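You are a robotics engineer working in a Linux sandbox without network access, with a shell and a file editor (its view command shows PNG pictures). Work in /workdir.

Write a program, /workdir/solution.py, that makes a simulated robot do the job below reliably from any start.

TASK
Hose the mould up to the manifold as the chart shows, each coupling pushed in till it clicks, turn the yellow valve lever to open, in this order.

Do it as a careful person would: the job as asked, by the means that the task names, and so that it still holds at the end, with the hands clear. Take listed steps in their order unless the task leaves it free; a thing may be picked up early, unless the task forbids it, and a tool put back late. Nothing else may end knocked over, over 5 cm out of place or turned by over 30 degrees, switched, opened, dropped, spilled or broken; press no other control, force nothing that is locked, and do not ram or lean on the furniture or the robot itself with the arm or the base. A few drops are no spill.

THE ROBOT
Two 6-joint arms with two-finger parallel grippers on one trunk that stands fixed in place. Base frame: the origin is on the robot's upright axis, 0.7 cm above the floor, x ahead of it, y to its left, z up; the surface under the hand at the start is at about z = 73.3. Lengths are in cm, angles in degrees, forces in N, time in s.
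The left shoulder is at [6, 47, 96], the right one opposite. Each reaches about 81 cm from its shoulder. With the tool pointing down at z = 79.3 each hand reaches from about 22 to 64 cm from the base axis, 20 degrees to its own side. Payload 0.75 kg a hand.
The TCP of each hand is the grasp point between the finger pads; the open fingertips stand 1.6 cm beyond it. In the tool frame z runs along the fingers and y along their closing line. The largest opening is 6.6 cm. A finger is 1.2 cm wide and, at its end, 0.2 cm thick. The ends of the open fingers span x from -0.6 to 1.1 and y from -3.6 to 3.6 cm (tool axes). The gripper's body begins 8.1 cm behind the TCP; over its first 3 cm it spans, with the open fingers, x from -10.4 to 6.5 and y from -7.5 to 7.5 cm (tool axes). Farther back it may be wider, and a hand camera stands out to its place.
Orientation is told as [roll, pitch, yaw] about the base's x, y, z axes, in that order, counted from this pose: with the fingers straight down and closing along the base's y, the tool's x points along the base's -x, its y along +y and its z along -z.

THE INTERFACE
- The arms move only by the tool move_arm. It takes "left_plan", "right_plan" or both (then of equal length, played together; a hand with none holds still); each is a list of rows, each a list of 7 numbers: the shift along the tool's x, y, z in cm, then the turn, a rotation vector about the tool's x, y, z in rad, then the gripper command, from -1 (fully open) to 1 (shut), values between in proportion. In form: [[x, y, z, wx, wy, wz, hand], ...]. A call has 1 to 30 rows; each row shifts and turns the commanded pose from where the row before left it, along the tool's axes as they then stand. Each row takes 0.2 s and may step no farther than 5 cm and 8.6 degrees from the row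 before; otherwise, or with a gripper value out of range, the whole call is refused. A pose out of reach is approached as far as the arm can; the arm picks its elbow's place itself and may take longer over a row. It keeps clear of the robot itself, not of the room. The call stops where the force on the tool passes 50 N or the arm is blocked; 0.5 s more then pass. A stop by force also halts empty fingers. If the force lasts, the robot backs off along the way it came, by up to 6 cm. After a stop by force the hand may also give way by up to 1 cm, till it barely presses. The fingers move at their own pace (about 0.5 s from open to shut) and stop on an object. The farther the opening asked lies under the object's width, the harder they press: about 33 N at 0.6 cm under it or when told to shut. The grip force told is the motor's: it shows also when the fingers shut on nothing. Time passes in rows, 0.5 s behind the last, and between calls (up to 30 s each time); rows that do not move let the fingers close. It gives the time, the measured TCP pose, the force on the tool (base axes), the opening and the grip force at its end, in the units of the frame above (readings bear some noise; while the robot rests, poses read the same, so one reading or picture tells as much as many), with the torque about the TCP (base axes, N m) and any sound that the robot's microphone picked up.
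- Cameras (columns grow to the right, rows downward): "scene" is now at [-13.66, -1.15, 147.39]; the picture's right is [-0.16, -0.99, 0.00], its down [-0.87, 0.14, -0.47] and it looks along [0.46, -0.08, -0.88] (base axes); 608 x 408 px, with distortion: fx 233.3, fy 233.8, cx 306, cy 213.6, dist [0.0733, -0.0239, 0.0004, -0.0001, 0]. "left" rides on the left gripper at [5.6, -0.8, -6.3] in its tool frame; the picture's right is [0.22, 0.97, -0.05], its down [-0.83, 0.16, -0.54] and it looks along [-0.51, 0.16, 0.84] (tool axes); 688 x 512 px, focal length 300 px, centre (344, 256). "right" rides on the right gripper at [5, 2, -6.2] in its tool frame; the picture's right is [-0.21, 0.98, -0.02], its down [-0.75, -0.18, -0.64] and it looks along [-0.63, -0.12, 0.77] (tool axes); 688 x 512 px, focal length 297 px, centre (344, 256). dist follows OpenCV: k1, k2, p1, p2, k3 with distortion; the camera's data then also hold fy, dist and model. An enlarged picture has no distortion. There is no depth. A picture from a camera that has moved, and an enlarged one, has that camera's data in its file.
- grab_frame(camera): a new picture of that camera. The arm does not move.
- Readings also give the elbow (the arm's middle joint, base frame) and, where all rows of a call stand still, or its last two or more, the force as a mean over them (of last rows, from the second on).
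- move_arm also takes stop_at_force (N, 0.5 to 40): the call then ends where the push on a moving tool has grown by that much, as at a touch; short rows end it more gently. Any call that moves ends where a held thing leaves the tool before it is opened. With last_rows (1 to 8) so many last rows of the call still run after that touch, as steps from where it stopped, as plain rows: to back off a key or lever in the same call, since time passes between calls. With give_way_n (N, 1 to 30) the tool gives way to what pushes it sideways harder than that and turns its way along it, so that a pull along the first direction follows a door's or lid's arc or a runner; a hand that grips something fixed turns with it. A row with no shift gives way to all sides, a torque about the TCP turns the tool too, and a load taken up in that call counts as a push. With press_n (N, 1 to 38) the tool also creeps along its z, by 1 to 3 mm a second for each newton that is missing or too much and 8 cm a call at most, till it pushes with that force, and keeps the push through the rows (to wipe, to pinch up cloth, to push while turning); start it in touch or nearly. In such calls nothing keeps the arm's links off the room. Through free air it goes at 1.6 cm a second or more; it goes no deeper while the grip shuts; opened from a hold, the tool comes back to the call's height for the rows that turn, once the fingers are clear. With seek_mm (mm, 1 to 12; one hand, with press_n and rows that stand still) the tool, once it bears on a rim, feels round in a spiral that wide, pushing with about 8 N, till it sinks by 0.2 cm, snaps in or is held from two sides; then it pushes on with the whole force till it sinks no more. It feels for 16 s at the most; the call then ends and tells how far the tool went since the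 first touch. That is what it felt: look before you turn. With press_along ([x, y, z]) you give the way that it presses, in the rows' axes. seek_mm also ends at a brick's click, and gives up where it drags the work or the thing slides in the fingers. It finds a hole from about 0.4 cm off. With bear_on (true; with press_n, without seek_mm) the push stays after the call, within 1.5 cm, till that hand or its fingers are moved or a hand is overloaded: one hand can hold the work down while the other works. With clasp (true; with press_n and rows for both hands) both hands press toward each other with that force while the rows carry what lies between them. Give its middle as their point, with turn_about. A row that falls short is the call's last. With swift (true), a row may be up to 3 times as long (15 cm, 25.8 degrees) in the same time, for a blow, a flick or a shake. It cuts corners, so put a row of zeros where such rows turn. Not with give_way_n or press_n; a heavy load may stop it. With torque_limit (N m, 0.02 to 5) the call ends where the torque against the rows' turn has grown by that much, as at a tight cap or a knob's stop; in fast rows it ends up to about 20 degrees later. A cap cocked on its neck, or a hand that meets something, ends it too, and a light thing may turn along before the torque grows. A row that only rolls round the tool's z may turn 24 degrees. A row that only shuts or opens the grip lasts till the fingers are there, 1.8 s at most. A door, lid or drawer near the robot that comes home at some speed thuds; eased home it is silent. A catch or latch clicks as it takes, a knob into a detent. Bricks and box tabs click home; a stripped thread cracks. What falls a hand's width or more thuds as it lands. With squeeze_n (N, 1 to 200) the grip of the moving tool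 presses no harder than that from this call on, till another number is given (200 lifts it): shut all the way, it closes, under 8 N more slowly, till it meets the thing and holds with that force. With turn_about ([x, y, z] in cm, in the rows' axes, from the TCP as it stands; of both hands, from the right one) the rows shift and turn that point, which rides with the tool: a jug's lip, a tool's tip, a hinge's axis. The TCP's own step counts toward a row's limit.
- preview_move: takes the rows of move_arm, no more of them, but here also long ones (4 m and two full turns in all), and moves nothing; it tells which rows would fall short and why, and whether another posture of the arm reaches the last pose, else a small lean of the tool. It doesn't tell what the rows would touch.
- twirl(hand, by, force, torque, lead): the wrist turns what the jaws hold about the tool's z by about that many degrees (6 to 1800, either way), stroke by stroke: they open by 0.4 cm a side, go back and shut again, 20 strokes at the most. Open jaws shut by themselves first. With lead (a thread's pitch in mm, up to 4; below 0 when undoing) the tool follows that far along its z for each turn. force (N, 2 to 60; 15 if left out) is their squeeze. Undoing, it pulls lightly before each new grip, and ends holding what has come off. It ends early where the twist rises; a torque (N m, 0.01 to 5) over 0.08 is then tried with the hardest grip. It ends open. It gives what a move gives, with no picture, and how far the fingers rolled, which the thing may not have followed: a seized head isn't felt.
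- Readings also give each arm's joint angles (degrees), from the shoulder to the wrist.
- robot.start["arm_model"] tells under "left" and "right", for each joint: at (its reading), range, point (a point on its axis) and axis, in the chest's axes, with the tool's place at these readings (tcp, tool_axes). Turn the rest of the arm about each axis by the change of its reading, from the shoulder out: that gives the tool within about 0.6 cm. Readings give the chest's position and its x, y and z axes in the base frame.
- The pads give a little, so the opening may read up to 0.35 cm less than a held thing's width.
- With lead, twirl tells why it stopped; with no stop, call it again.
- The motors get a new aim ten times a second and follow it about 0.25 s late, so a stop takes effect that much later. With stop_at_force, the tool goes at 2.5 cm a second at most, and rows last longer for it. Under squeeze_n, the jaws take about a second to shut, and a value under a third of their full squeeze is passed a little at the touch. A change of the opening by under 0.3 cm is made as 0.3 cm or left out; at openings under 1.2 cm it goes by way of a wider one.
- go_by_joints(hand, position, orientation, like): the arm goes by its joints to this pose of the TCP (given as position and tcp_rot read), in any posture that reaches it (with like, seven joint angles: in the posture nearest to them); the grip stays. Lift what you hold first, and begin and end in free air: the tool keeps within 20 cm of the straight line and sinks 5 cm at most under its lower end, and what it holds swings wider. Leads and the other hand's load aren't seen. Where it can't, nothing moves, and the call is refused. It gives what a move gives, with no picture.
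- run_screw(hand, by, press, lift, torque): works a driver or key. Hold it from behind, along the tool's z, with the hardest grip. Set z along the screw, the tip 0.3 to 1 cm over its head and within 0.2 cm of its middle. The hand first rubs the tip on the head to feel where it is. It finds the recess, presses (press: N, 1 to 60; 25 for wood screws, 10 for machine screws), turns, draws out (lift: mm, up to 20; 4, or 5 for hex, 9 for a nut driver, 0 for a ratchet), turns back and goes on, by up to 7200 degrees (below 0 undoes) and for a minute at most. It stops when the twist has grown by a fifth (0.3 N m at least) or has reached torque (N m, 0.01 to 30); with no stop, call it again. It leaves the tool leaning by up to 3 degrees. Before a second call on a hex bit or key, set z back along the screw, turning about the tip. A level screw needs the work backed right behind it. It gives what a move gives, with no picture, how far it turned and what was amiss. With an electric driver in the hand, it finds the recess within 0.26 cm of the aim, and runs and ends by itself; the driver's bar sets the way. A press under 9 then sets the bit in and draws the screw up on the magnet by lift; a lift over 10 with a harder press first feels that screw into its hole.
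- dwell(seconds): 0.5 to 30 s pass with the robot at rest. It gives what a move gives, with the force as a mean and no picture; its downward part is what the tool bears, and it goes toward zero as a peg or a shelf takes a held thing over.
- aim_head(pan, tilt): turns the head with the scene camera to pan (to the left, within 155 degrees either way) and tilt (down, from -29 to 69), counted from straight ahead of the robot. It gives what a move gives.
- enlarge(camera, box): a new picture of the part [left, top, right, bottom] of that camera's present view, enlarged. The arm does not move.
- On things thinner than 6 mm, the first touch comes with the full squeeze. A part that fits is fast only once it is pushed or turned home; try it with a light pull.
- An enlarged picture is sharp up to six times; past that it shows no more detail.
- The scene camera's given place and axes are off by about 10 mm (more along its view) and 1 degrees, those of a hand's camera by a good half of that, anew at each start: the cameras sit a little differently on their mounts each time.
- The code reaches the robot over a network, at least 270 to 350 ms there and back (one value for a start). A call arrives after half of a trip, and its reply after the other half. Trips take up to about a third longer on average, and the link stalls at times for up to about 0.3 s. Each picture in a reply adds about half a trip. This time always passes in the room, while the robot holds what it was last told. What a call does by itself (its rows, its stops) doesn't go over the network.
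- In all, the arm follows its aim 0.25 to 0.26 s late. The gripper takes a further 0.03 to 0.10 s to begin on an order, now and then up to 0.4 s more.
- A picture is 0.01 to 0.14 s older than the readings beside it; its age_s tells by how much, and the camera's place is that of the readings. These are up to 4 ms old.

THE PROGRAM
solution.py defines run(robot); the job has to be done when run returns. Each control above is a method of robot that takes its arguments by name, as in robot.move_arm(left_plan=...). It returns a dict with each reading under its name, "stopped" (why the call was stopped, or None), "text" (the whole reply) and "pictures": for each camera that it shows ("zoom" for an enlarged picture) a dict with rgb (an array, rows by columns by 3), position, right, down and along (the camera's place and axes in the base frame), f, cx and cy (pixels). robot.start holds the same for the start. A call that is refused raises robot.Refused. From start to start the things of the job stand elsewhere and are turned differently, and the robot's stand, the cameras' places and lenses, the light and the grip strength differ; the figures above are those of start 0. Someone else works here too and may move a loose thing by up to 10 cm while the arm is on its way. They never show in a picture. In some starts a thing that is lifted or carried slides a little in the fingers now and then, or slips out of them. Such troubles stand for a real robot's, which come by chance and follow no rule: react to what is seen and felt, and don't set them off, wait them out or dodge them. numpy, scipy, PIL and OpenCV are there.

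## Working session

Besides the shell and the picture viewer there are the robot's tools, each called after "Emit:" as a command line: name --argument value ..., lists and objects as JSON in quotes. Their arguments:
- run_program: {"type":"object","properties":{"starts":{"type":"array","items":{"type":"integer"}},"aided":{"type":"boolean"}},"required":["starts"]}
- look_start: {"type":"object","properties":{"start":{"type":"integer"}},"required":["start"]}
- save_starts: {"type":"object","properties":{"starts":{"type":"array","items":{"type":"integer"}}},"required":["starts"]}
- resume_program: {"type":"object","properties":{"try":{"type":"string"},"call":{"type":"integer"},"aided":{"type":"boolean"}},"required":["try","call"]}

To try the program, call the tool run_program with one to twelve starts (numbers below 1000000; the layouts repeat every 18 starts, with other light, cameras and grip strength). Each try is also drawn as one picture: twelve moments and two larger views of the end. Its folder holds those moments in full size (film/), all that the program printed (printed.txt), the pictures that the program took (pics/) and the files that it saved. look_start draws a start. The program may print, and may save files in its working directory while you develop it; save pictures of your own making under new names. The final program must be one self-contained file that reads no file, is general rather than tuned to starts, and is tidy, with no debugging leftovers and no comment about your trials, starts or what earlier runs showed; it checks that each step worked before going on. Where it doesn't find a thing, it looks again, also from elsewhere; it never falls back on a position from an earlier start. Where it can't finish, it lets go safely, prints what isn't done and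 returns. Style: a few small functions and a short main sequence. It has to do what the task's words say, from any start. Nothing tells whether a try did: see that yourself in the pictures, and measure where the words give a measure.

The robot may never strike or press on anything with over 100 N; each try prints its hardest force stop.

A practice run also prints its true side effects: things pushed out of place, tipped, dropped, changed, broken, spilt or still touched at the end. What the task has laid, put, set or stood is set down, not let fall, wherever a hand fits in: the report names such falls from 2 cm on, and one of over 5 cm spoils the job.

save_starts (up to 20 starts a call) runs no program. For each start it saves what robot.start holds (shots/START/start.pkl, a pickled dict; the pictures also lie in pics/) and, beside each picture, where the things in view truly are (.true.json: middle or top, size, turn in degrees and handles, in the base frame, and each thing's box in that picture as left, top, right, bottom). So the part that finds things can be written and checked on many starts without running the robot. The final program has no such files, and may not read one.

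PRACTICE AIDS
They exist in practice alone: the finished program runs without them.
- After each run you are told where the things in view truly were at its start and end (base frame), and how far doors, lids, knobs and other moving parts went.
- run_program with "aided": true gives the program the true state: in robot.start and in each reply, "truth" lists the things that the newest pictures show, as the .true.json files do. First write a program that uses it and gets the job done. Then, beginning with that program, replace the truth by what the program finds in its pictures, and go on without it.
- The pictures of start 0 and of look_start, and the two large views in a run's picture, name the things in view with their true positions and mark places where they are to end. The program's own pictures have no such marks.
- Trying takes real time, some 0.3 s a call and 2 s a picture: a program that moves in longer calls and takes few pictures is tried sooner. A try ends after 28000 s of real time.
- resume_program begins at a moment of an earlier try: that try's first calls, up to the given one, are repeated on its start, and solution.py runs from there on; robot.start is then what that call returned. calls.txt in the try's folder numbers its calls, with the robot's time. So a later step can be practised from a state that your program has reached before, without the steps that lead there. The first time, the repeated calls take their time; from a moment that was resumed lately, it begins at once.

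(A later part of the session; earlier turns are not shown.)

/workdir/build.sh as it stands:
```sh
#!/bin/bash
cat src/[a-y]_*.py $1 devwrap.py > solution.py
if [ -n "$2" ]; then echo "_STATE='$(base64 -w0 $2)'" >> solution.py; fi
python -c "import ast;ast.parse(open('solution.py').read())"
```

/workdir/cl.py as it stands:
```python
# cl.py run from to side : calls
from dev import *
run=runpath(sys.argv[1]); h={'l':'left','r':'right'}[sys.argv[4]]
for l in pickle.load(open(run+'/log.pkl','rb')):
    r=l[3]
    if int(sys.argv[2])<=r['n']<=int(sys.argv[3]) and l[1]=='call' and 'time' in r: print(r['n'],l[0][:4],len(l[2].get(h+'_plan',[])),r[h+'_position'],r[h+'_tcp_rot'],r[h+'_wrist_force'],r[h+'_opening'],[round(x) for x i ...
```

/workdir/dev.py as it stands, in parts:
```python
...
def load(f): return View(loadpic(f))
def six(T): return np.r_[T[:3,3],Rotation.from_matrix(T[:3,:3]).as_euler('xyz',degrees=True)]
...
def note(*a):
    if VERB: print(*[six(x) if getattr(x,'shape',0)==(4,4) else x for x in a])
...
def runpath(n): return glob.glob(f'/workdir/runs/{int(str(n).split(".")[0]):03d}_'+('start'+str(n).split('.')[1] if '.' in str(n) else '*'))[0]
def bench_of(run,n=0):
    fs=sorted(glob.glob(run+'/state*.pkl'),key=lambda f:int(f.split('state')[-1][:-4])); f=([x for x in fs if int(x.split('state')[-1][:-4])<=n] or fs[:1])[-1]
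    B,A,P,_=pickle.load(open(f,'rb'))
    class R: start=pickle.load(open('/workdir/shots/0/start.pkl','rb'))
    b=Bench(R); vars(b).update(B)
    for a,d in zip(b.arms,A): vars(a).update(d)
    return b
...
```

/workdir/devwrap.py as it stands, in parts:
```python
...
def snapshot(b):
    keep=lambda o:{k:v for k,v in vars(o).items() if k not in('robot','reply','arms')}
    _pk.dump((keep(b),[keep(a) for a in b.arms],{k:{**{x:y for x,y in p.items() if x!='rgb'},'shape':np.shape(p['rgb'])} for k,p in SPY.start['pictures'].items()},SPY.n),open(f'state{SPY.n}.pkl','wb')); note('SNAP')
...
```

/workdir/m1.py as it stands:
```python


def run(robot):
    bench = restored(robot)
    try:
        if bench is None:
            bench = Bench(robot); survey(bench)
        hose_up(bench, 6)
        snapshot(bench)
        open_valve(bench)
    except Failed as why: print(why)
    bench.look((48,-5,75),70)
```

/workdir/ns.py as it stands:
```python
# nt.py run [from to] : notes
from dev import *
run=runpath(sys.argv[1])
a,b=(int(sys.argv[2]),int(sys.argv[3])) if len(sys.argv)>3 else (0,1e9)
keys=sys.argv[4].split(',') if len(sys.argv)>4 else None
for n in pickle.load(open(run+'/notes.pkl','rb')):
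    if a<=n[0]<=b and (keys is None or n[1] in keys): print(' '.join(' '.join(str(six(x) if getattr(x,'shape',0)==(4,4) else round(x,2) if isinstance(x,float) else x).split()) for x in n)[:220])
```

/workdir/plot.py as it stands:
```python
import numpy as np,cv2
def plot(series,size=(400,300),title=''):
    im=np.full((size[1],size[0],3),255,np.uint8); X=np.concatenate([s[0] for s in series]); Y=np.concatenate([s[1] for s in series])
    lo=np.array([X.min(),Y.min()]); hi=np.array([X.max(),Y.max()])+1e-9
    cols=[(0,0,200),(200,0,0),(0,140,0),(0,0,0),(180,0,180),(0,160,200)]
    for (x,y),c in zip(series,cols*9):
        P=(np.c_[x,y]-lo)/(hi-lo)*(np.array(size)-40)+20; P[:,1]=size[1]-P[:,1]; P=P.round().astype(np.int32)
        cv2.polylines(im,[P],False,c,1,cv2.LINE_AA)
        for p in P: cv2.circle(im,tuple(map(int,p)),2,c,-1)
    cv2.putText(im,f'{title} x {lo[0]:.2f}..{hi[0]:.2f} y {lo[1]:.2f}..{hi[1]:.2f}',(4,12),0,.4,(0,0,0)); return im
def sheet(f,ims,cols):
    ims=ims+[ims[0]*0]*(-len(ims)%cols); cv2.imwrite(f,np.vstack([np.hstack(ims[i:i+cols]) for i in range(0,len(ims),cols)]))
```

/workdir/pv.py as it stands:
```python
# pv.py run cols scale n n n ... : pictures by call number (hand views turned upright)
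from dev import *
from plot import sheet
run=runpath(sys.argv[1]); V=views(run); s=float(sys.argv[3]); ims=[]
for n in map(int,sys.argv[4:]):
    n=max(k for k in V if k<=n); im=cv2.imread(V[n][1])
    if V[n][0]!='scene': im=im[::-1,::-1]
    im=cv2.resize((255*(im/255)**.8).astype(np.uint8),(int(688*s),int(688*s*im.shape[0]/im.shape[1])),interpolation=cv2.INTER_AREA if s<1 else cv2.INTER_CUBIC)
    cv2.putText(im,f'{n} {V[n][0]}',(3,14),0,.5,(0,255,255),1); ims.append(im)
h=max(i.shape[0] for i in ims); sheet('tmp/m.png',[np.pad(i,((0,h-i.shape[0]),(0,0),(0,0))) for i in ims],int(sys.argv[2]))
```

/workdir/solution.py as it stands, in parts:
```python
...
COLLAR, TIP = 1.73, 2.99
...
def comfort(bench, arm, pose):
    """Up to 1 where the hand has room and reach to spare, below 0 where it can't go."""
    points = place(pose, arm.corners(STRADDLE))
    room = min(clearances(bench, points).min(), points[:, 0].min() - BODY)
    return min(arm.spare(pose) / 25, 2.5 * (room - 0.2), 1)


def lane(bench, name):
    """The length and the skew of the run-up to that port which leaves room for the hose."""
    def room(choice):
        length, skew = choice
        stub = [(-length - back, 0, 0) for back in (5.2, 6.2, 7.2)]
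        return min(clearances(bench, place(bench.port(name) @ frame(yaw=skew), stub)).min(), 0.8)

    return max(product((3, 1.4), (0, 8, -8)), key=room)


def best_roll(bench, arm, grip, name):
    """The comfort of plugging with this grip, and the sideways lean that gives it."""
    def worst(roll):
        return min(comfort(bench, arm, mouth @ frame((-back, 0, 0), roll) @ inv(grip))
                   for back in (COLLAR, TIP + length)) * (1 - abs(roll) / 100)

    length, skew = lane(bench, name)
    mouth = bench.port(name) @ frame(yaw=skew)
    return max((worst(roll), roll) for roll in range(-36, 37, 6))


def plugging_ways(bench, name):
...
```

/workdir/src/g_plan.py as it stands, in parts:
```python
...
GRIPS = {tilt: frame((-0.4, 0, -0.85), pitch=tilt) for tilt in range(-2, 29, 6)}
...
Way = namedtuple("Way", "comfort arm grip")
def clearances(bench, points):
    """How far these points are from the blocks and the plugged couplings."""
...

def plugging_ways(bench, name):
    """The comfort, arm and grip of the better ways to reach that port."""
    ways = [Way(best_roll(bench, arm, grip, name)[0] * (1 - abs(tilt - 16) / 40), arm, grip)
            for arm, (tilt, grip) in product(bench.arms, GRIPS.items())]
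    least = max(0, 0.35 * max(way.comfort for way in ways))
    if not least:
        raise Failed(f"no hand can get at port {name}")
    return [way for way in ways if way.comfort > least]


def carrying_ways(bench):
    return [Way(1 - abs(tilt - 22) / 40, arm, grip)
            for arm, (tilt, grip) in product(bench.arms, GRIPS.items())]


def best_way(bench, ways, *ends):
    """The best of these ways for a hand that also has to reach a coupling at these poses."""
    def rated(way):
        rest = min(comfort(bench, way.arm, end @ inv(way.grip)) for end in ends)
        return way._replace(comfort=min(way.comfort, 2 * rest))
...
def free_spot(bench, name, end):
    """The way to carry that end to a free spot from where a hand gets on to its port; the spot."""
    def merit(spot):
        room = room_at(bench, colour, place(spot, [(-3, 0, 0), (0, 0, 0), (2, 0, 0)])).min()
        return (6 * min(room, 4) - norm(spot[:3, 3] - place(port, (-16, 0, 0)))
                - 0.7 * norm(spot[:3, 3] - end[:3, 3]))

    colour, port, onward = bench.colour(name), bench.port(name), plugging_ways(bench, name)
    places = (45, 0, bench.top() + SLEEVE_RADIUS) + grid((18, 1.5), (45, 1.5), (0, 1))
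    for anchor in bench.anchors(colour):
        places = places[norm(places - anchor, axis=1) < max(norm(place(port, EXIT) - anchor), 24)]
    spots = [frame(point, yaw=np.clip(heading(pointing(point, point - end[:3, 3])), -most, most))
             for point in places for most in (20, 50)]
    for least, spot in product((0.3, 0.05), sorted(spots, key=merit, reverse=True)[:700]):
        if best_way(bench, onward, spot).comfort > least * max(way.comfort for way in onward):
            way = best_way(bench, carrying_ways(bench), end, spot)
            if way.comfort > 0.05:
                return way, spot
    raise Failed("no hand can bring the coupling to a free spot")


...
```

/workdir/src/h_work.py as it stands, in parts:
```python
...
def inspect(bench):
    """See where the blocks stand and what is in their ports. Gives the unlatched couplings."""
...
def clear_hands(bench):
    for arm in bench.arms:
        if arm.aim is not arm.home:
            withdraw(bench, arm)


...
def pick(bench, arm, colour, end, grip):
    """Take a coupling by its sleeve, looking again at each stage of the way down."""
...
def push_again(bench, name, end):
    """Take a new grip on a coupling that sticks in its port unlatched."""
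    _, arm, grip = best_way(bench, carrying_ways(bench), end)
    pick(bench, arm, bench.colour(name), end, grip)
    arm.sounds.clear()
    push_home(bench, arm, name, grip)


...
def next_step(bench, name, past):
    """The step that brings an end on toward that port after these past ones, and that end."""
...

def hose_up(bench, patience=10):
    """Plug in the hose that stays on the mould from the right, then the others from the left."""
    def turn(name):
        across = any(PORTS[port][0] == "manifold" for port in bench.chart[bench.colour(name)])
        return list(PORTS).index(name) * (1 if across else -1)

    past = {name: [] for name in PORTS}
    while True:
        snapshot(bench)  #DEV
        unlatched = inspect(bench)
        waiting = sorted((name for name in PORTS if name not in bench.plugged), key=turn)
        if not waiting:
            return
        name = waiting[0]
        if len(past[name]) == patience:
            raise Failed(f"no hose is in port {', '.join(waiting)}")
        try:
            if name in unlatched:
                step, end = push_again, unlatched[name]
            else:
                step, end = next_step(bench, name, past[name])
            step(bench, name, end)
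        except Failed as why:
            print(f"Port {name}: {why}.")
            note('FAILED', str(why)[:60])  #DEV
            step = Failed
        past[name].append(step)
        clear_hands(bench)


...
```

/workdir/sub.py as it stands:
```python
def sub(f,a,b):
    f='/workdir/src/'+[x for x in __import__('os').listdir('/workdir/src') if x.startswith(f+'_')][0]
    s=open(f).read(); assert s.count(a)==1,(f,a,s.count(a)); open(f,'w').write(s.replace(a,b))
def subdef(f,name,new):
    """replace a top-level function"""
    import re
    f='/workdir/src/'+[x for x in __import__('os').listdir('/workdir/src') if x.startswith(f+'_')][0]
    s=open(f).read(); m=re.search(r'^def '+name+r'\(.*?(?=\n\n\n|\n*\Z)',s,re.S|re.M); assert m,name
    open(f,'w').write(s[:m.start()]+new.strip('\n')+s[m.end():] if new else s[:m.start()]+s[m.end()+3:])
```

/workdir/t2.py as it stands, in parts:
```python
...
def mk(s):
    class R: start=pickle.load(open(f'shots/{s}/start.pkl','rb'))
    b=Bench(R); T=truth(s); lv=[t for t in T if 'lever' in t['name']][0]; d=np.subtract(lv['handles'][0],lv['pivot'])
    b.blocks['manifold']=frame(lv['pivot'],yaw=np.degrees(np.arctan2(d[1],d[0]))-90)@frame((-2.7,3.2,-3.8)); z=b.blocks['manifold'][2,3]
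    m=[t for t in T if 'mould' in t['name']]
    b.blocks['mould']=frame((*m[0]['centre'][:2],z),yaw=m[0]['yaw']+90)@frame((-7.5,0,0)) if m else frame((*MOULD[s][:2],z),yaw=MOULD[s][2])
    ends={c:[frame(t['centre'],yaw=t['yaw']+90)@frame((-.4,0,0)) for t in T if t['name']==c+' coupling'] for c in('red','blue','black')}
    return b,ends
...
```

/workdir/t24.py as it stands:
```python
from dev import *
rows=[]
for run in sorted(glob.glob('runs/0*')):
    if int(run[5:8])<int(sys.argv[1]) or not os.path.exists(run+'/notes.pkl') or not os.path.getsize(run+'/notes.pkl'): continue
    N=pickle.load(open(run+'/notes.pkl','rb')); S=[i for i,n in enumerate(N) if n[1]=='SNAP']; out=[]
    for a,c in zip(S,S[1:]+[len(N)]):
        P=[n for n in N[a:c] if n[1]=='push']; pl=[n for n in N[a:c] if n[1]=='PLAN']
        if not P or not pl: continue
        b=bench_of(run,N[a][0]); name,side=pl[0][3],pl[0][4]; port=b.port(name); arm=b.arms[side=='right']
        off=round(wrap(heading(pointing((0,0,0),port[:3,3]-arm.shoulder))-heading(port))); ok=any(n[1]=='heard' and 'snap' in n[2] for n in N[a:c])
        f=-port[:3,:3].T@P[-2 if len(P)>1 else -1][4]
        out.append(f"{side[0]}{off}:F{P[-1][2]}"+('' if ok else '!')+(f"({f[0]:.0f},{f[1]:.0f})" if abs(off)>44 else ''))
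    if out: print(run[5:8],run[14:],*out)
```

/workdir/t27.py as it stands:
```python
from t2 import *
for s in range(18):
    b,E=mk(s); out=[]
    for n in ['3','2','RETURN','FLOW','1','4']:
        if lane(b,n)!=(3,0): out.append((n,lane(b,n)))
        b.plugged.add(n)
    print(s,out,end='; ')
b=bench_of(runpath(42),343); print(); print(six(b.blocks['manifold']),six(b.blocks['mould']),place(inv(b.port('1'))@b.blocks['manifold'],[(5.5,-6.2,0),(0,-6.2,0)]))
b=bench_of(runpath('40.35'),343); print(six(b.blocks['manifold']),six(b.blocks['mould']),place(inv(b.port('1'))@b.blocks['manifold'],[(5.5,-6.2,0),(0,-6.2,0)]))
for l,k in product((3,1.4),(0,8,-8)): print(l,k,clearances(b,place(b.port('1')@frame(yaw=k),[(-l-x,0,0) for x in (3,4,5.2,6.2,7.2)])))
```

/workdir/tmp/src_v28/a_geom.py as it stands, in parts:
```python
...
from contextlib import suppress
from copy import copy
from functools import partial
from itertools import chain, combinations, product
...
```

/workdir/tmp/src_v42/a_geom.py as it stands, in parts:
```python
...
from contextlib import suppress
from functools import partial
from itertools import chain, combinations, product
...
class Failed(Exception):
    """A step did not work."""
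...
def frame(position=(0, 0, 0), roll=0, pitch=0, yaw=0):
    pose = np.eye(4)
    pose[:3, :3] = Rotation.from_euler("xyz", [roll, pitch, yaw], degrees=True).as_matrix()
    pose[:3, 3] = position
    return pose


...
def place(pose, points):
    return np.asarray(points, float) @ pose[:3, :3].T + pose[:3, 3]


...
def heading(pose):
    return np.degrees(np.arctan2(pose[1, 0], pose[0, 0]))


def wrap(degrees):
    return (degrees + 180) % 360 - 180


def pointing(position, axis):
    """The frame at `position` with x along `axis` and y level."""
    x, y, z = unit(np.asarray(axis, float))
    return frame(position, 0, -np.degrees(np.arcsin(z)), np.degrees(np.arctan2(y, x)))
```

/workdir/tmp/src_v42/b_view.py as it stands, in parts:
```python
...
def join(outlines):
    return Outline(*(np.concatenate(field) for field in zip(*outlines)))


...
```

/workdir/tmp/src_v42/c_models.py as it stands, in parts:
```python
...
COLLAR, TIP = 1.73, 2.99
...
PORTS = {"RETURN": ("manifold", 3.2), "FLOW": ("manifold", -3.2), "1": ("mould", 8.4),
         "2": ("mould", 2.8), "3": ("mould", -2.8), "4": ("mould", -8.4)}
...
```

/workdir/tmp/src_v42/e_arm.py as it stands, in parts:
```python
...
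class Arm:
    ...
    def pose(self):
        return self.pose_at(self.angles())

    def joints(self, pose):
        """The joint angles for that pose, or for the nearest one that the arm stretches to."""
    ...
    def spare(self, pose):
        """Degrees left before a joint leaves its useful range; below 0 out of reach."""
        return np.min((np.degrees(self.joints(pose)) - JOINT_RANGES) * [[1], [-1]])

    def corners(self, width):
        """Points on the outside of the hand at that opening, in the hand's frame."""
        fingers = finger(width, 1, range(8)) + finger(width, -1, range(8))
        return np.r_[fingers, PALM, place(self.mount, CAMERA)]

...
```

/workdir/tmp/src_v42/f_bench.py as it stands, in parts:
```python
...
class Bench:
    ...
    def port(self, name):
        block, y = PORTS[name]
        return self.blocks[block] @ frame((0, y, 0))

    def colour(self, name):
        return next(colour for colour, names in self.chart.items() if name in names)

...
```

```bash
cd /workdir; python su.py 43; python ns.py 43 343 405 run,push,STOP,sight,pick,down,PLAN,FAILED,SNAP; python ns.py 43 390 405 in | grep ' in 1'
```

```text
043_start17 @343 1 r0.1 t28 F72 FAIL did not click in port 1 | @390 ? STOP FAIL the left arm was stopped | @404 ? STOP FAIL the left arm was stopped | @418 ? STOP FAIL the left arm was stopped | @432 ? STOP FAIL the left arm was stopped | @446 ? STOP FAIL the left arm was stopped
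343 SNAP
347 PLAN blue 1 right 0.09 [-0.4 0. -0.85 0. 28. 0. ] (False, np.False_, np.False_, np.float64(30.037475413208792))
349 pick [ 32.83 -22.1 75.25 0.07 2.61 -68.01]
351 pick [ 32.81 -22.03 75.33 0.07 2.16 -68.17]
355 down [ 32.82 -21.96 75.4 0.06 1.81 -68.29] [-0.05 -0.06 0.13 0. -0. 0. ] [0.2, 2.5, 3.9]
359 sight [-0.35 -0.01 -1.01 -0.1 22.76 -0.24] [ 54.07 -9.32 80.15 -0.07 0.15 -27.29] 96
361 run -1 [-1.19 -0.48 -1.16 16.81 0.5 8.14] [-15.0, -15.8, 2.5]
362 sight [-0.36 -0.01 -0.99 0.01 23.21 0.02] [ 54.08 -9.28 80.16 -0.09 0.12 -27.26] 93
364 run -0.6 [-0.58 -0.03 -0.07 17.93 0.01 7.98] [-15.8, -16.4, 2.5]
365 sight [-0.36 -0.01 -1. 0.01 22.61 0.02] [ 54.07 -9.29 80.14 -0.07 0.19 -27.35] 89
367 run 0.9 [ 0.33 0.07 -0.09 17.84 0.72 7.53] [-21.0, -20.2, 4.9]
368 push 8 [ 0.51 0.06 -0.18 17.85 0.72 7.73] [-22.4, -13.2, 1.2]
369 push 12 [ 0.73 0.06 -0.21 17.75 0.64 7.8 ] [-16.9, -1.2, 2.9]
370 push 16 [ 0.74 0.05 -0.2 17.75 0.64 7.7 ] [-22.6, -3.8, 2.6]
371 push 20 [ 0.74 0.03 -0.2 17.47 0.68 7.59] [-29.9, -11.2, 0.7]
372 push 24 [ 0.78 0.12 -0.23 17.3 0.2 7.86] [-3.1, 16.3, 5.0]
373 push 28 [ 0.78 0.11 -0.22 17.17 -0.08 7.92] [-6.0, 14.7, 3.3]
374 push 32 [ 0.78 0.11 -0.21 17.15 -0.18 7.92] [-23.3, -4.8, 1.9]
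375 push 36 [ 0.78 0.1 -0.18 16.7 -0.72 7.98] [-31.4, -13.2, 0.0]
376 push 40 [ 0.81 0.14 -0.17 16.53 -1.2 8.24] [-4.1, 17.5, 3.2]
377 push 44 [ 0.8 0.15 -0.14 16.38 -1.59 8.4 ] [-21.5, -2.3, -0.4]
378 push 48 [ 0.82 0.18 -0.13 16.21 -2.17 8.56] [-6.9, 14.8, 2.6]
379 push 52 [ 0.83 0.18 -0.1 16.09 -2.35 8.63] [-13.9, 6.4, 1.3]
380 push 56 [ 0.82 0.15 -0.09 15.79 -2.51 8.62] [-33.1, -15.4, -2.5]
381 push 60 [ 0.84 0.17 -0.06 15.45 -2.97 9.01] [-35.8, -17.0, -3.4]
382 push 64 [ 0.87 0.2 -0.05 15.31 -3.35 9.18] [-11.6, 10.7, 0.1]
383 push 68 [ 1.18 0.3 -0.06 15. -4.93 9.94] [1.8, 24.3, -1.2]
384 push 72 [ 1.17 0.28 -0.03 14.63 -5.08 10.3 ] [-30.8, -14.4, -4.3]
386 FAILED the coupling did not click in port 1
390 SNAP
394 pick [ 56.17 -1.16 79.98 -0.14 9.06 -24.47]
396 pick [ 56.07 -1.13 80.05 -0.24 6.54 -25.17]
400 STOP ['stopped in row 5 (left hand): the force on the tool passed its limit at 57 N (the readings are from after the stop); the commanded pose is now the measured one']
400 FAILED the left arm was stopped
404 SNAP
392 in 1 0.62 [ 0.58 -0.04 -0. -0. -0.06 3.92]
```

```bash
cd /workdir; python cl.py 43 390 404 l; rm -f tmp/m.png; python pv.py 43 3 0.7 394 396 398; cat > tmp/q.py <<'EOF'
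from t2 import *
b=bench_of(runpath(43),390); a=b.arms[0]
end=frame((56.07,-1.13,80.05),0,6.5,-25.2)
for t,g in GRIPS.items(): 
    p=end@inv(g); print(t,round(a.spare(p),1),np.degrees(a.joints(p)),clearances(b,place(p,a.corners(3.3))).min())
print(six(a.mount), np.degrees(a.offsets))
for l in pickle.load(open(runpath(43)+'/log.pkl','rb')):
    if l[3]['n'] in(399,400):
        a.reply=l[3]; P=place(a.pose(),a.corners(3.3)); c=clearances(b,P); print(six(inv(end)@a.pose()),c.min(),a.corners(3.3)[c.argmin()],place(inv(b.blocks['manifold']),P[c.argsort()[:3]]))
        print('cam',place(inv(b.blocks['manifold']),(a.pose()@a.mount)[:3,3]))
EOF
PYTHONPATH=. python tmp/q.py
```

```text
390 go_b 0 [27.12, 52.05, 107.69] [0.1, 0.7, -0.3] [6.5, 0.5, 3.2] 3.27 [-13, -26, 0, 112, 0, 95, -14] 
393 move 22 [47.7, 5.93, 87.24] [0.3, 0.9, -18.5] [3.5, -3.4, 4.6] 4.97 [44, 60, 0, 28, 0, 93, 26] 
395 move 9 [46.7, 7.52, 84.03] [0.4, 8.6, -20.0] [-8.9, 7.2, 5.8] 4.94 [43, 63, 0, 27, 3, 97, 23] 
397 move 4 [46.79, 7.38, 83.94] [1.1, 7.7, -17.6] [-18.9, 16.8, 19.7] 5.05 [43, 63, 0, 28, 2, 96, 26] 
399 move 1 [47.21, 7.88, 83.94] [1.4, 7.6, -17.0] [-18.2, 16.8, 19.4] 3.4 [43, 63, 0, 28, 2, 96, 26] 
400 move 6 [47.34, 7.75, 84.15] [1.4, 7.2, -16.4] [-13.3, 11.8, -0.9] 3.27 [43, 63, 0, 27, 2, 97, 26] stopped in row 5 (left hand): the force on the tool passed i
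401 move 1 [47.23, 7.66, 84.11] [1.4, 7.3, -16.5] [11.5, -11.5, 4.6] 3.97 [43, 63, 0, 27, 2, 97, 26] 
402 move 7 [47.0, 7.96, 87.76] [0.9, 6.3, -16.5] [21.0, -19.6, -0.1] 3.97 [43, 59, 0, 29, 2, 98, 26] 
403 move 4 [45.84, 9.09, 94.22] [1.0, 6.4, -16.5] [3.6, -2.6, -5.8] 3.97 [43, 53, 0, 28, 2, 105, 27] 
404 go_b 0 [27.11, 51.95, 107.66] [-0.5, 0.9, -0.1] [6.0, 0.6, 4.1] 3.97 [-13, -26, 0, 112, 0, 95, -14] Traceback (most recent call last):
  File "/workdir/tmp/q.py", line 1, in <module>
    from t2 import *
  File "/workdir/t2.py", line 1, in <module>
    from dev import *
  File "/workdir/dev.py", line 2, in <module>
    for f in sorted(glob.glob('/workdir/src/[a-y]_*.py')): exec(compile(open(f).read(),f,'exec'))
                                                           ~~~~^^^^^^^^^^^^^^^^^^^^^^^^^^^^^^^^^^
  File "/workdir/src/a_geom.py", line 13, in <module>
    import cv2
ModuleNotFoundError: No module named 'cv2'
```

View /workdir/tmp/m.png

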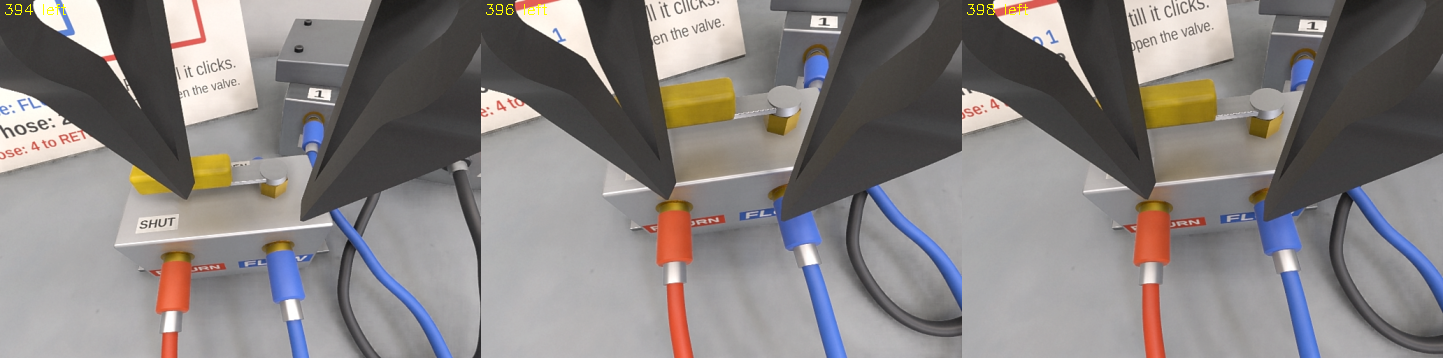

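```bash
cd /workdir; cat > t28.py <<'EOF'
from t2 import *
def G(t,flip,along=0): return frame((-0.4,0,-0.85),yaw=180*flip)@frame(pitch=t)@frame((along,0,0))
EXTRA=np.array([*product((3,5,7,9,10.4),(-2.2,0,2.2),[9.0])])
def best(b,a,n,flip,along,depth=0.7):
    R=[]
    for t,r in product(range(-2,56,3),range(-42,43,6)):
        ps=[b.port(n)@frame((d-TIP,0,0),r)@inv(G(t,flip,along)) for d in(depth,1.3)]
        sp=min(a.spare(p) for p in ps); c=min(clearances(b,place(p,np.r_[a.corners(3.3),EXTRA])).min() for p in ps)
        R.append((round(min(sp/25,2.5*(c-.2),1),2),t,r,round(sp),round(c,1)))
    return max(R)
for s in(17,8):
    b,E=mk(s)
    for n in ('1234' if s==8 else '12'):
        b.plugged=set(PORTS)-{n}
        for a in b.arms:
            off=wrap(heading(b.port(n))-heading(pointing((0,0,0),b.port(n)[:3,3]-a.shoulder)))
            print(s,n,a.side[0],round(off),*[f"{'F' if f else 'N'}{al}:"+','.join(map(str,best(b,a,n,f,al))) for f in(0,1) for al in (0,0.7)])
EOF
python t28.py; python t24.py 28 | tail -40
```

```text
17 1 l 15 N0:0.11,31,-18,3,0.4 N0.7:0.21,31,-18,5,0.4 F0:0.21,37,0,5,0.5 F0.7:0.28,34,-6,7,0.5
17 1 r -68 N0:0.34,16,30,9,0.4 N0.7:0.37,16,30,9,0.4 F0:0.34,13,30,9,0.4 F0.7:0.37,13,30,9,0.4
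17 2 l 19 N0:0.11,40,-12,3,0.3 N0.7:0.18,46,0,4,0.3 F0:0.06,52,12,1,0.3 F0.7:0.13,52,12,3,0.3
17 2 r -67 N0:0.73,22,24,18,0.7 N0.7:0.75,22,24,19,0.7 F0:0.73,22,24,18,0.6 F0.7:0.75,19,24,19,0.7
8 1 l -14 N0:-0.04,22,0,-1,1.0 N0.7:-0.04,22,0,-1,1.5 F0:-0.04,19,6,-1,0.6 F0.7:-0.04,19,6,-1,0.5
8 1 r -94 N0:-0.04,19,6,-1,1.1 N0.7:-0.04,19,6,-1,1.8 F0:-0.04,16,6,-1,1.0 F0.7:-0.04,16,6,-1,1.2
8 2 l -10 N0:0.23,49,30,6,0.3 N0.7:0.27,46,12,7,0.8 F0:-0.04,19,0,-1,1.0 F0.7:0.03,34,6,1,0.4
8 2 r -94 N0:0.31,13,30,8,0.4 N0.7:0.4,4,30,10,0.5 F0:0.36,7,30,9,0.4 F0.7:0.4,1,30,10,0.4
8 3 l -5 N0:0.28,52,-12,7,0.6 N0.7:0.32,46,24,8,0.4 F0:0.28,52,-12,7,0.3 F0.7:0.26,40,24,6,0.6
8 3 r -94 N0:0.7,13,24,17,0.6 N0.7:0.76,4,24,19,0.7 F0:0.76,4,24,19,0.5 F0.7:0.77,1,24,19,0.6
8 4 l -1 N0:0.31,46,0,8,1.0 N0.7:0.35,49,-18,9,0.6 F0:0.32,46,12,8,0.9 F0.7:0.36,46,18,9,1.6
8 4 r -95 N0:1,19,24,25,1.1 N0.7:1.0,19,24,25,1.8 F0:1.0,22,30,25,1.0 F0.7:1,19,30,26,1.7
028 0 r9:F28 r3:F24 l-44:F24 l-48:F16(19,-8) r14:F24 r-2:F28
028 13 r4:F28 r-3:F24 r52:F24(27,14) r48:F20(33,19) r12:F28 r-10:F28
028 14 r52:F16(19,11)
028 16 r50:F20(21,11) r47:F24(20,3) l-50:F24(27,-12) r44:F24 r54:F20(24,13) r42:F24
028 7 r-14:F24 r-19:F24 r47:F24(30,13) r43:F20 r-8:F20
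028 9 r17:F24 r11:F24 l-37:F16! l-37:F20 r50:F16(20,10) r22:F24 r6:F24
031 13 r-3:F32 r4:F28 r52:F20(24,13) r48:F20(31,19) r12:F28 r-10:F32
031 14 r48:F20(20,7) r52:F16(14,3) l-40:F20 r53:F16(22,14) r56:F20(22,13) r44:F20
031 16 r46:F20(20,7) r51:F24(22,9) l-50:F32(25,-10) r44:F24 r54:F20(20,3) r42:F24
031 2 r33:F24 r38:F24 l-42:F20 r49:F20(27,11) r42:F20 r27:F24
031 3 r26:F24 r31:F24 l-29:F24 l-34:F24 r35:F20 r20:F24
031 7 r-19:F24 r-14:F24 r47:F28(28,12) r43:F24 r-8:F28 r-24:F24
034 10 r-28:F8! r-28:F16 r-23:F20 l-45:F20(21,-8) r47:F20(22,5) r-18:F24
034 11 r-15:F20 r-10:F28 l-36:F20 l-41:F24 r-4:F28
040 17 r64:F28(20,12) r66:F36(19,13) l-36:F16 r57:F32(18,7)
040 35 r64:F24(23,15)
043 17 r68:F72!(10,-22)
```

```bash
cd /workdir; python cl.py 43 380 388 r; python su.py 40.17 | cut -c1-400; python ns.py 40.17 0 343 push,heard | cut -c1-90
```

```text
380 move 2 [55.98, -1.32, 81.17] [18.1, -24.6, -26.6] [-33.1, -15.4, -2.5] 1.7 [47, 65, 0, 34, -20, 57, 78] 
381 move 2 [56.0, -1.32, 81.18] [17.8, -25.1, -26.1] [-35.8, -17.0, -3.4] 1.7 [48, 65, 0, 34, -21, 57, 77] 
382 move 2 [56.03, -1.31, 81.17] [17.7, -25.5, -25.9] [-11.6, 10.7, 0.1] 1.7 [48, 65, 0, 34, -21, 57, 77] 
383 move 2 [56.32, -1.38, 81.08] [17.6, -27.1, -25.1] [1.8, 24.3, -1.2] 1.76 [48, 65, 0, 35, -23, 56, 77] 
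384 move 2 [56.3, -1.41, 81.1] [17.2, -27.3, -24.6] [-30.8, -14.4, -4.3] 1.78 [48, 65, 0, 34, -23, 56, 77] 
385 move 11 [56.31, -1.33, 81.12] [17.4, -27.2, -25.6] [-13.5, -15.3, 7.5] 1.73 [48, 66, 0, 33, -23, 57, 78] 
386 move 6 [56.16, -1.35, 81.16] [20.8, -27.7, -29.4] [35.9, 32.3, -3.3] 1.7 [48, 63, 0, 40, -26, 52, 84] 
387 move 1 [54.7, -1.33, 79.9] [16.5, -27.9, -24.7] [18.6, 17.9, 0.3] 3.86 [49, 63, 0, 41, -26, 54, 81] 
388 move 9 [54.69, -1.87, 83.34] [20.0, -27.4, -29.1] [17.4, 19.2, -5.0] 4.0 [49, 57, 0, 47, -26, 52, 85] 
040_start17 @48 shift black l t28 | @67 3 r0.8 t16 runs17/5 FAIL does not go into port 3 | @135 3 r0.8 t16 F28 | @168 shift black l t28 | @190 2 r0.5 t22 runs14/3 F36 | @256 TUG red l t4 op0.62 | @269 RET l1.0 t16 runs6/2 F16 | @307 FLO r0.5 t16 F32 | @343 1 r0.3 t16 runs14/2 FAIL does not go into port 1 | @407 1 r0.3 t16 runs13/1 FAIL does not go into port 1 | @467 TUG blue r t22 op0.59 | @480 1 
159 push 8 [ 0.66 -0.05 -0.06 17.7 0.3 0.29] [-11.6, -2.6, 0.5]
160 push 12 [ 0.86 -0.06 -0.07 17.61 0.31 0.27] [-10.4, 5.0, 0.7]
161 push 16 [ 0.99 -0.06 -0.09 17.52 0.32 0.56] [-24.5, -1.2, 1.2]
162 push 20 [ 1.08 -0.06 -0.08 17.29 -0.07 0.81] [-21.8, -0.9, -1.1]
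163 push 24 [ 1.26 -0.05 -0.08 17.29 -0.16 0.72] [-23.3, -1.3, -0.7]
164 heard snap
164 push 28 [ 1.4 -0.04 -0.09 17.27 -0.36 1.02] [-17.3, 3.3, -0.6]
245 push 8 [ 0.77 0.01 -0.05 23.4 -0.23 0.42] [-7.9, 2.5, 1.5]
246 push 12 [ 0.95 -0.01 -0.07 23.77 -0.3 0.24] [-10.3, 7.7, 2.9]
247 push 16 [ 0.98 -0.01 -0.06 23.37 -0.43 0.72] [-22.7, -4.3, 1.9]
248 push 20 [ 0.99 -0.02 -0.06 23.37 -0.43 0.72] [-13.1, 5.3, 1.4]
249 push 24 [ 1.09 -0.02 -0.07 23.1 -0.89 1.06] [-16.0, 3.4, 0.1]
250 push 28 [ 1.13 -0.02 -0.07 22.87 -1.15 1.5 ] [-16.8, 0.5, -0.5]
251 push 32 [ 1.14 -0.02 -0.07 22.87 -1.15 1.6 ] [-22.9, -3.2, -0.7]
252 heard snap
252 push 36 [ 1.38 -0.03 -0.06 22.59 -1.71 1.84] [-24.0, -7.0, -0.1]
301 push 8 [ 0.9 0.06 -0.12 0.65 0.92 0.37] [-12.8, 5.2, 4.2]
302 push 12 [ 0.99 0.06 -0.11 0.65 0.83 0.27] [-25.2, 13.1, 2.6]
303 heard snap
303 push 16 [ 1.37 0.08 -0.12 0.45 0.62 -0.05] [-23.7, 10.7, 0.7]
333 push 8 [ 0.7 0.02 -0.16 23.95 0.19 0.05] [-12.1, -6.4, 0.0]
334 push 12 [ 0.89 -0.01 -0.14 23.74 0.12 0.01] [-22.9, -15.0, 2.6]
335 push 16 [ 0.93 -0.02 -0.15 23.64 0.03 0.19] [-22.9, -9.6, 2.6]
336 push 20 [ 0.94 0.01 -0.13 23.64 0.03 0.19] [-24.4, -13.9, 2.0]
337 push 24 [ 0.96 0.01 -0.12 23.52 -0.16 0.47] [-22.3, -9.4, 0.1]
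338 push 28 [ 1.2 -0.01 -0.06 23.43 -0.96 0.86] [-18.8, -5.6, -0.6]
339 heard snap
339 push 32 [ 1.39 -0.02 -0.02 23.19 -1.33 1.02] [-28.7, -15.7, 0.1]
```

```bash
cd /workdir; cat > tmp/ed.py <<'EOF'
from sub import *
subdef('h','at_port','')
subdef('g','lane','''
def lane(bench, name):
    """The length and the bend (degrees a cm) of a run-up to that port with room for the hose."""
    def room(choice):
        length, bend = choice
        start = bench.port(name) @ frame(yaw=bend * (length + 0.6)) @ frame((-length - TIP, 0, 0))
        return min(clearances(bench, place(start, [(-2.2, 0, 0), (-4.2, 0, 0)])).min(), 0.6)

    return max([(3, 0), (1.4, 0), (1.4, 4), (1.4, -4)], key=room)


def at_port(bench, name, roll, grip, depth, aside=0):
    """The hand's pose when the tip is at that depth, in the lane or beside it."""
    skew = lane(bench, name)[1] * (0.6 - depth + 4 * abs(aside))
    return (bench.port(name) @ frame(yaw=skew) @ frame((depth - TIP, 0, 0), roll)
            @ frame((0, aside, 0)) @ inv(grip))
''')
subdef('g','best_roll','''
def best_roll(bench, arm, grip, name):
    """The comfort of plugging with this grip, and the sideways lean that gives it."""
    def worst(roll):
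        return min(comfort(bench, arm, end @ frame(roll=roll) @ inv(grip))
                   for end in ends) * (1 - abs(roll) / 100)

    ends = [at_port(bench, name, 0, frame(), depth)
            for depth in (-lane(bench, name)[0], TIP - COLLAR)]
    return max((worst(roll), roll) for roll in range(-36, 37, 6))
''')
EOF
PYTHONPATH=. python tmp/ed.py; python t27.py | head -1; ./build.sh m1.py runs/040_start17/state343.pkl; sed -i 's/hose_up(bench, 6)/hose_up(bench, 1)/' solution.py
```

```text
0 []; 1 []; 2 []; 3 []; 4 []; 5 []; 6 []; 7 []; 8 [('1', (1.4, 0))]; 9 []; 10 []; 11 []; 12 []; 13 []; 14 []; 15 []; 16 []; 17 [('1', (1.4, 4))]; 
```

Emit:
resume_program --try "040_start17" --call 343 --aided true

```text
start 17: the program ran to its end; ended at 854 s after 129 calls; force stops 0; side effects: none; picture: runs/044_start17/film.png
truly, at the start (base frame, cm): black hose middle [24.6, 20.9, 75.0]; black coupling middle [36.3, 21.1, 75.3], turned -108.0 degrees; black coupling middle [33.0, 17.6, 75.3], turned -78.0 degrees; red hose middle [34.1, -14.1, 74.9]; red coupling middle [39.3, 2.7, 75.3], turned -53.0 degrees; red coupling middle [47.8, -19.2, 75.3], turned -54.0 degrees; blue hose middle [33.1, -40.1, 75.0]; blue coupling middle [41.1, -32.3, 75.3], turned -76.0 degrees; blue coupling middle [44.4, -38.5, 75.3], turned -51.0 degrees; yellow valve lever middle [50.5, 8.9, 84.4], turned to 0.0 degrees (shut 0.0, open 90.0); steel mould middle [61.3, -13.1, 79.7], turned -118.0 degrees
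truly, at the end (base frame, cm): black hose middle [44.6, -4.4, 77.4]; black coupling middle [54.7, -6.5, 80.0], turned -118.0 degrees; black coupling middle [52.1, -11.5, 80.0], turned -117.0 degrees; red hose middle [37.7, -1.3, 78.0]; red coupling middle [46.4, 11.2, 80.0], turned -96.0 degrees; red coupling middle [49.5, -16.5, 80.1], turned -117.0 degrees; blue hose middle [42.1, 0.6, 78.1]; blue coupling middle [45.7, 4.8, 80.0], turned -95.0 degrees; blue coupling middle [57.3, -1.6, 80.0], turned -116.0 degrees; yellow valve lever middle [54.5, 4.0, 84.4], turned to 90.0 degrees (shut 0.0, open 90.0)
truly, parts that move: yellow valve lever turns from 0 (shut) to 90 (open) degrees: 0 at the start, 0 to 90 on the way, 90 at the end
```

```bash
cd /workdir; python su.py 44; python ns.py 44 343 395 run,push,STOP,sight,heard | cut -c1-110
```

```text
044_start17 @343 1 r0.1 t16 F24 | @377 4 r1.0 t16 F24 | @417 lever [88, 0]
359 sight [-0.36 -0.01 -0.94 0. 15.07 0.02] [ 54.09 -9.32 80.16 -0.07 0.27 -27.27] 119
361 run -1 [-1.47 -0.51 -1.19 22.87 0.41 6.77] [-14.7, -13.7, 2.5]
362 sight [-0.35 -0.01 -0.93 -0.05 15.23 -0.18] [ 54.09 -9.3 80.16 -0.1 0.23 -27.27] 97
364 run -0.6 [-0.52 0.03 -0.09 23.98 0.04 5.07] [-15.7, -14.9, 2.5]
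365 sight [-0.35 -0.01 -0.94 -0. 14.65 -0.01] [ 54.1 -9.31 80.14 -0.1 0.26 -27.26] 87
367 run 0.9 [ 0.34 0.01 -0.03 23.76 0.45 -0.84] [-17.0, -16.1, 2.4]
368 push 8 [ 0.73 -0.03 -0.06 23.49 -0.12 -0.58] [-21.9, -11.7, 0.7]
369 push 12 [ 0.92 -0.06 -0.06 23.23 0.12 -0.64] [-18.4, -2.0, 2.6]
370 push 16 [ 1.01 -0.01 -0.1 23.04 0.15 -0.77] [-30.9, -13.6, 4.3]
371 push 20 [ 1.24 -0.02 -0.08 22.89 -0.34 -0.29] [-29.2, -11.9, 1.7]
372 heard snap
372 push 24 [ 1.41 -0.03 -0.07 22.76 -0.62 -0.21] [-32.5, -13.5, 1.8]
392 sight [-0.34 -0.01 -0.92 -0.07 13.39 -0.29] [ 54.06 -9.19 80.13 -0.12 0.25 -27.31] 132
394 run -1 [-1.25 -0.38 -0.75 -0.9 0.27 0.12] [-9.8, -8.6, 1.4]
395 sight [-0.34 -0.01 -0.92 -0.1 13.22 -0.41] [ 54.09 -9.19 80.14 -0.09 0.27 -27.34] 110
```

```bash
cd /workdir; cat > tmp/ed.py <<'EOF'
from sub import *
sub('h','''    _, arm, grip = best_way(bench, carrying_ways(bench), end)
    pick(bench, arm, bench.colour(name), end, grip)
    arm.sounds.clear()''','''    _, arm, grip = max(plugging_ways(bench, name), key=itemgetter(0))
    grip = grip @ frame(roll=-best_roll(bench, arm, grip, name)[1])
    pick(bench, arm, bench.colour(name), end, grip)
    arm.sounds.clear()''')
sub('g','range(-36, 37, 6))','range(-54, 55, 6))')
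EOF
PYTHONPATH=. python tmp/ed.py; cat > t29.py <<'EOF'
from t2 import *
for s in map(int,sys.argv[1:]):
    b,E=mk(s)
    for order in (['3','2','RETURN','FLOW','1','4'],['1','FLOW','2','3','RETURN','4'])[:1+(s in(8,17))]:
        b.plugged=set(); out=[]
        for n in order:
            try:
                w=max(plugging_ways(b,n),key=itemgetter(0)); r=best_roll(b,w.arm,w.grip,n)[1]
                off=wrap(heading(b.port(n))-heading(pointing((0,0,0),b.port(n)[:3,3]-w.arm.shoulder)))
                out.append(f'{n[:3]}:{w.arm.side[0]}{w.comfort:.2f} t{six(w.grip)[4]:.0f} r{r} o{off:.0f}')
            except Failed: out.append(n+':-')
            b.plugged.add(n)
        print(s,' | '.join(out))
EOF
python t29.py 8 17 0 1 2 3 4 5 7 9 12 13 14 16
```

```text
8 3:r0.49 t16 r36 o-94 | 2:r0.16 t10 r30 o-94 | RET:l1.00 t16 r0 o43 | FLO:l0.83 t16 r-12 o47 | 1:- | 4:r0.75 t16 r24 o-95
8 1:r0.01 t16 r54 o-94 | FLO:l0.83 t16 r-12 o47 | 2:r0.23 t16 r42 o-94 | 3:r0.49 t16 r36 o-94 | RET:l1.00 t16 r0 o43 | 4:r0.75 t16 r24 o-95
17 3:r0.82 t16 r18 o-64 | 2:r0.55 t16 r24 o-67 | RET:l1.00 t16 r0 o34 | FLO:l0.87 t16 r-12 o39 | 1:r0.07 t16 r24 o-68 | 4:r1.00 t16 r0 o-62
17 1:r0.29 t16 r36 o-68 | FLO:l0.87 t16 r-12 o39 | 2:r0.55 t16 r24 o-67 | 3:r0.82 t16 r18 o-64 | RET:l1.00 t16 r0 o34 | 4:r1.00 t16 r0 o-62
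0 3:r0.98 t16 r0 o-3 | 2:r0.93 t16 r0 o-9 | RET:l0.91 t16 r-6 o43 | FLO:l0.66 t16 r-18 o47 | 1:r0.83 t16 r0 o-14 | 4:r0.98 t16 r0 o2
1 3:r1.00 t16 r0 o-31 | 2:r0.84 t16 r12 o-36 | RET:l0.88 t16 r-6 o39 | FLO:l0.64 t16 r-18 o43 | 1:r0.63 t16 r18 o-40 | 4:r1.00 t16 r0 o-26
2 3:r1.00 t16 r0 o-32 | 2:r1.00 t16 r0 o-37 | RET:l0.63 t16 r-18 o41 | FLO:r0.73 t16 r18 o-49 | 1:r1.00 t16 r0 o-42 | 4:r0.94 t16 r-6 o-26
3 3:r1.00 t16 r0 o-26 | 2:r0.88 t16 r6 o-31 | RET:l1.00 t16 r0 o28 | FLO:l1.00 t16 r0 o34 | 1:r0.69 t16 r18 o-36 | 4:r0.98 t16 r0 o-21
4 3:r0.88 t16 r-12 o-12 | 2:r0.94 t16 r-6 o-18 | RET:l0.74 t16 r-18 o48 | FLO:r0.59 t16 r24 o-42 | 1:r1.00 t16 r0 o-24 | 4:r0.85 t10 r0 o-5
5 3:r0.89 t16 r0 o6 | 2:r0.91 t16 r0 o0 | RET:l1.00 t16 r0 o45 | FLO:l0.86 t16 r-12 o50 | 1:r0.89 t16 r0 o-5 | 4:r0.82 t16 r0 o11
7 3:r0.96 t16 r0 o18 | 2:r1.00 t16 r0 o13 | RET:l0.63 t16 r-18 o49 | FLO:r0.73 t16 r12 o-42 | 1:r0.98 t16 r0 o7 | 4:r0.80 t16 r-6 o24
9 3:r1.00 t16 r0 o-11 | 2:r1.00 t16 r0 o-17 | RET:l0.56 t16 r-24 o37 | FLO:r0.59 t16 r18 o-50 | 1:r0.93 t16 r0 o-22 | 4:r0.99 t16 r0 o-5
12 3:r1.00 t16 r0 o-54 | 2:r1.00 t16 r0 o-58 | RET:l0.73 t16 r-18 o36 | FLO:r0.58 t16 r24 o-52 | 1:r0.83 t16 r12 o-61 | 4:r1.00 t16 r0 o-50
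13 3:r0.76 t16 r24 o4 | 2:r0.76 t16 r-24 o-4 | RET:l0.71 t16 r-18 o46 | FLO:r0.80 t16 r12 o-47 | 1:r0.82 t16 r-18 o-11 | 4:r0.82 t16 r18 o11
14 3:r1.00 t16 r0 o-48 | 2:r1.00 t16 r0 o-52 | RET:l1.00 t16 r0 o40 | FLO:l0.82 t16 r-12 o45 | 1:r0.80 t16 r12 o-55 | 4:r1.00 t16 r0 o-44
16 3:r1.00 t16 r0 o-46 | 2:r0.98 t16 r0 o-50 | RET:l0.89 t16 r-6 o49 | FLO:r0.64 t16 r18 o-44 | 1:r0.77 t16 r12 o-53 | 4:r1.00 t16 r0 o-41
```

```bash
cd /workdir; cat > t30.py <<'EOF'
from t2 import *
b,E=mk(8); a=b.arms[1]; print(a.links, b.robot.start['arm_model']['right']['range'])
for t in (4,10,16):
  for r in (30,36,39,42,45,48,54):
    p=at_port(b,'1',r,GRIPS[t],-1.4); q=at_port(b,'1',r,GRIPS[t],1.26)
    print(t,r,np.degrees(a.joints(p)).round(),np.degrees(a.joints(q)).round()[1:3],round(a.spare(p),1),clearances(b,place(q,a.corners(3.3))).min().round(2))
EOF
python t30.py
```

```text
[30.59 30.   19.98] [[-175.0, 175.0], [-104.0, 70.0], [0.0, 0.0], [2.0, 178.0], [-175.0, 175.0], [-105.0, 126.0], [-175.0, 175.0]]
4 30 [ 44.  81.  17. -11.  54. 104.] [81. 17.] -2.3 0.0
4 36 [ 44.  82.  17. -13.  47. 107.] [82. 17.] -3.4 0.0
4 39 [ 45.  81.  19. -15.  42. 109.] [79. 23.] -2.9 0.0
4 42 [ 45.  78.  27. -18.  35. 113.] [77. 30.] 0.1 0.0
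4 45 [ 45.  76.  32. -23.  29. 117.] [75. 35.] 2.1 0.0
4 48 [ 45.  75.  37. -29.  24. 124.] [74. 39.] 3.5 0.0
4 54 [ 45.  73.  44. -52.  16. 147.] [73. 46.] 5.0 0.0
10 30 [ 46.  81.  17. -19.  56. 111.] [81. 17.] -2.5 0.32
10 36 [ 46.  82.  17. -22.  49. 114.] [82. 17.] -3.6 0.15
10 39 [ 47.  83.  17. -24.  46. 117.] [82. 19.] -4.2 0.15
10 42 [ 47.  81.  22. -28.  41. 121.] [79. 26.] -2.5 0.01
10 45 [ 47.  79.  28. -33.  35. 127.] [77. 32.] -0.0 0.0
10 48 [ 47.  77.  33. -40.  30. 134.] [75. 36.] 1.6 0.0
10 54 [ 47.  75.  40. -59.  23. 155.] [74. 43.] 3.3 0.0
16 30 [ 48.  81.  17. -26.  58. 117.] [81. 17.] -2.9 0.83
16 36 [ 48.  82.  17. -30.  53. 121.] [82. 17.] -3.9 0.77
16 39 [ 48.  83.  17. -32.  50. 124.] [83. 17.] -4.5 0.76
16 42 [ 49.  84.  17. -35.  47. 127.] [82. 20.] -5.2 0.71
16 45 [ 49.  82.  21. -40.  42. 132.] [80. 27.] -3.8 0.7
16 48 [ 49.  80.  27. -46.  38. 140.] [78. 32.] -1.6 0.7
16 54 [ 49.  78.  35. -61.  32. 157.] [76. 39.] 0.7 0.7
```

```bash
cd /workdir; cat > tmp/ed.py <<'EOF'
from sub import *
sub('g','range(-54, 55, 6))','range(-60, 61, 6))')
sub('a','from functools import','from copy import copy\nfrom functools import')
subdef('g','plugging_ways','''
def plugging_ways(bench, name):
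    """The better ways to reach that port, with their comfort as a share of the best."""
    ways = [Way(best_roll(bench, arm, grip, name)[0] * (1 - abs(tilt - 16) / 40), arm, grip)
            for arm, (tilt, grip) in product(bench.arms, GRIPS.items())]
    best = max(way.comfort for way in ways)
    if best <= 0:
        raise Failed(f"no hand can get at port {name}")
    return [way._replace(comfort=way.comfort / best) for way in ways if way.comfort > 0.35 * best]


def turn_of(bench, name):
    """Cramped ports go first; then the mould's own hose from the right, the rest from the left."""
    full = copy(bench)
    full.plugged = set(PORTS) - {name}
    roomy = any(best_roll(full, arm, GRIPS[16], name)[0] > 0.2 for arm in bench.arms)
    across = any(PORTS[port][0] == "manifold" for port in bench.chart[bench.colour(name)])
    return roomy, list(PORTS).index(name) * (1 if across else -1)
''')
sub('g','> least * max(way.comfort for way in onward):','> least:')
subdef('h','hose_up','''
def hose_up(bench, patience=10):
    """Look, take the next step toward the first empty port, and so on till none is left."""
    past = {name: [] for name in sorted(PORTS, key=partial(turn_of, bench))}
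    while True:
        snapshot(bench)  #DEV
        unlatched = inspect(bench)
        waiting = [name for name in past if name not in bench.plugged]
        if not waiting:
            return
        name = waiting[0]
        if len(past[name]) == patience:
            raise Failed(f"no hose is in port {', '.join(waiting)}")
        try:
            if name in unlatched:
                step, end = push_again, unlatched[name]
            else:
                step, end = next_step(bench, name, past[name])
            step(bench, name, end)
        except Failed as why:
            print(f"Port {name}: {why}.")
            note('FAILED', str(why)[:60])  #DEV
            step = Failed
        past[name].append(step)
        clear_hands(bench)
''')
EOF
PYTHONPATH=. python tmp/ed.py; sed -i 's/hose_up(bench, 6)/hose_up(bench, 5)/' m1.py; ./build.sh m1.py; cat > t31.py <<'EOF'
from t2 import *
import time
for s in (8,17,0,10):
    b,E=mk(s); b.chart={'red':['RETURN','4'],'blue':['FLOW','1'],'black':['2','3']}; t=time.time(); print(s,sorted(PORTS,key=partial(turn_of,b)),best_roll(b,b.arms[1],GRIPS[16],'1'),time.time()-t)
EOF
python t31.py
```

```text
8 ['2', '1', '3', 'RETURN', 'FLOW', '4'] (np.float64(0.012204687082439955), 54) 0.20888829231262207
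17 ['1', '3', '2', 'RETURN', 'FLOW', '4'] (np.float64(0.2947825405238051), 36) 0.20463180541992188
0 ['3', '2', 'RETURN', 'FLOW', '1', '4'] (np.float64(0.8334031774843282), 0) 0.20271897315979004
10 ['3', '2', 'RETURN', 'FLOW', '1', '4'] (1.0, 0) 0.19915318489074707
```

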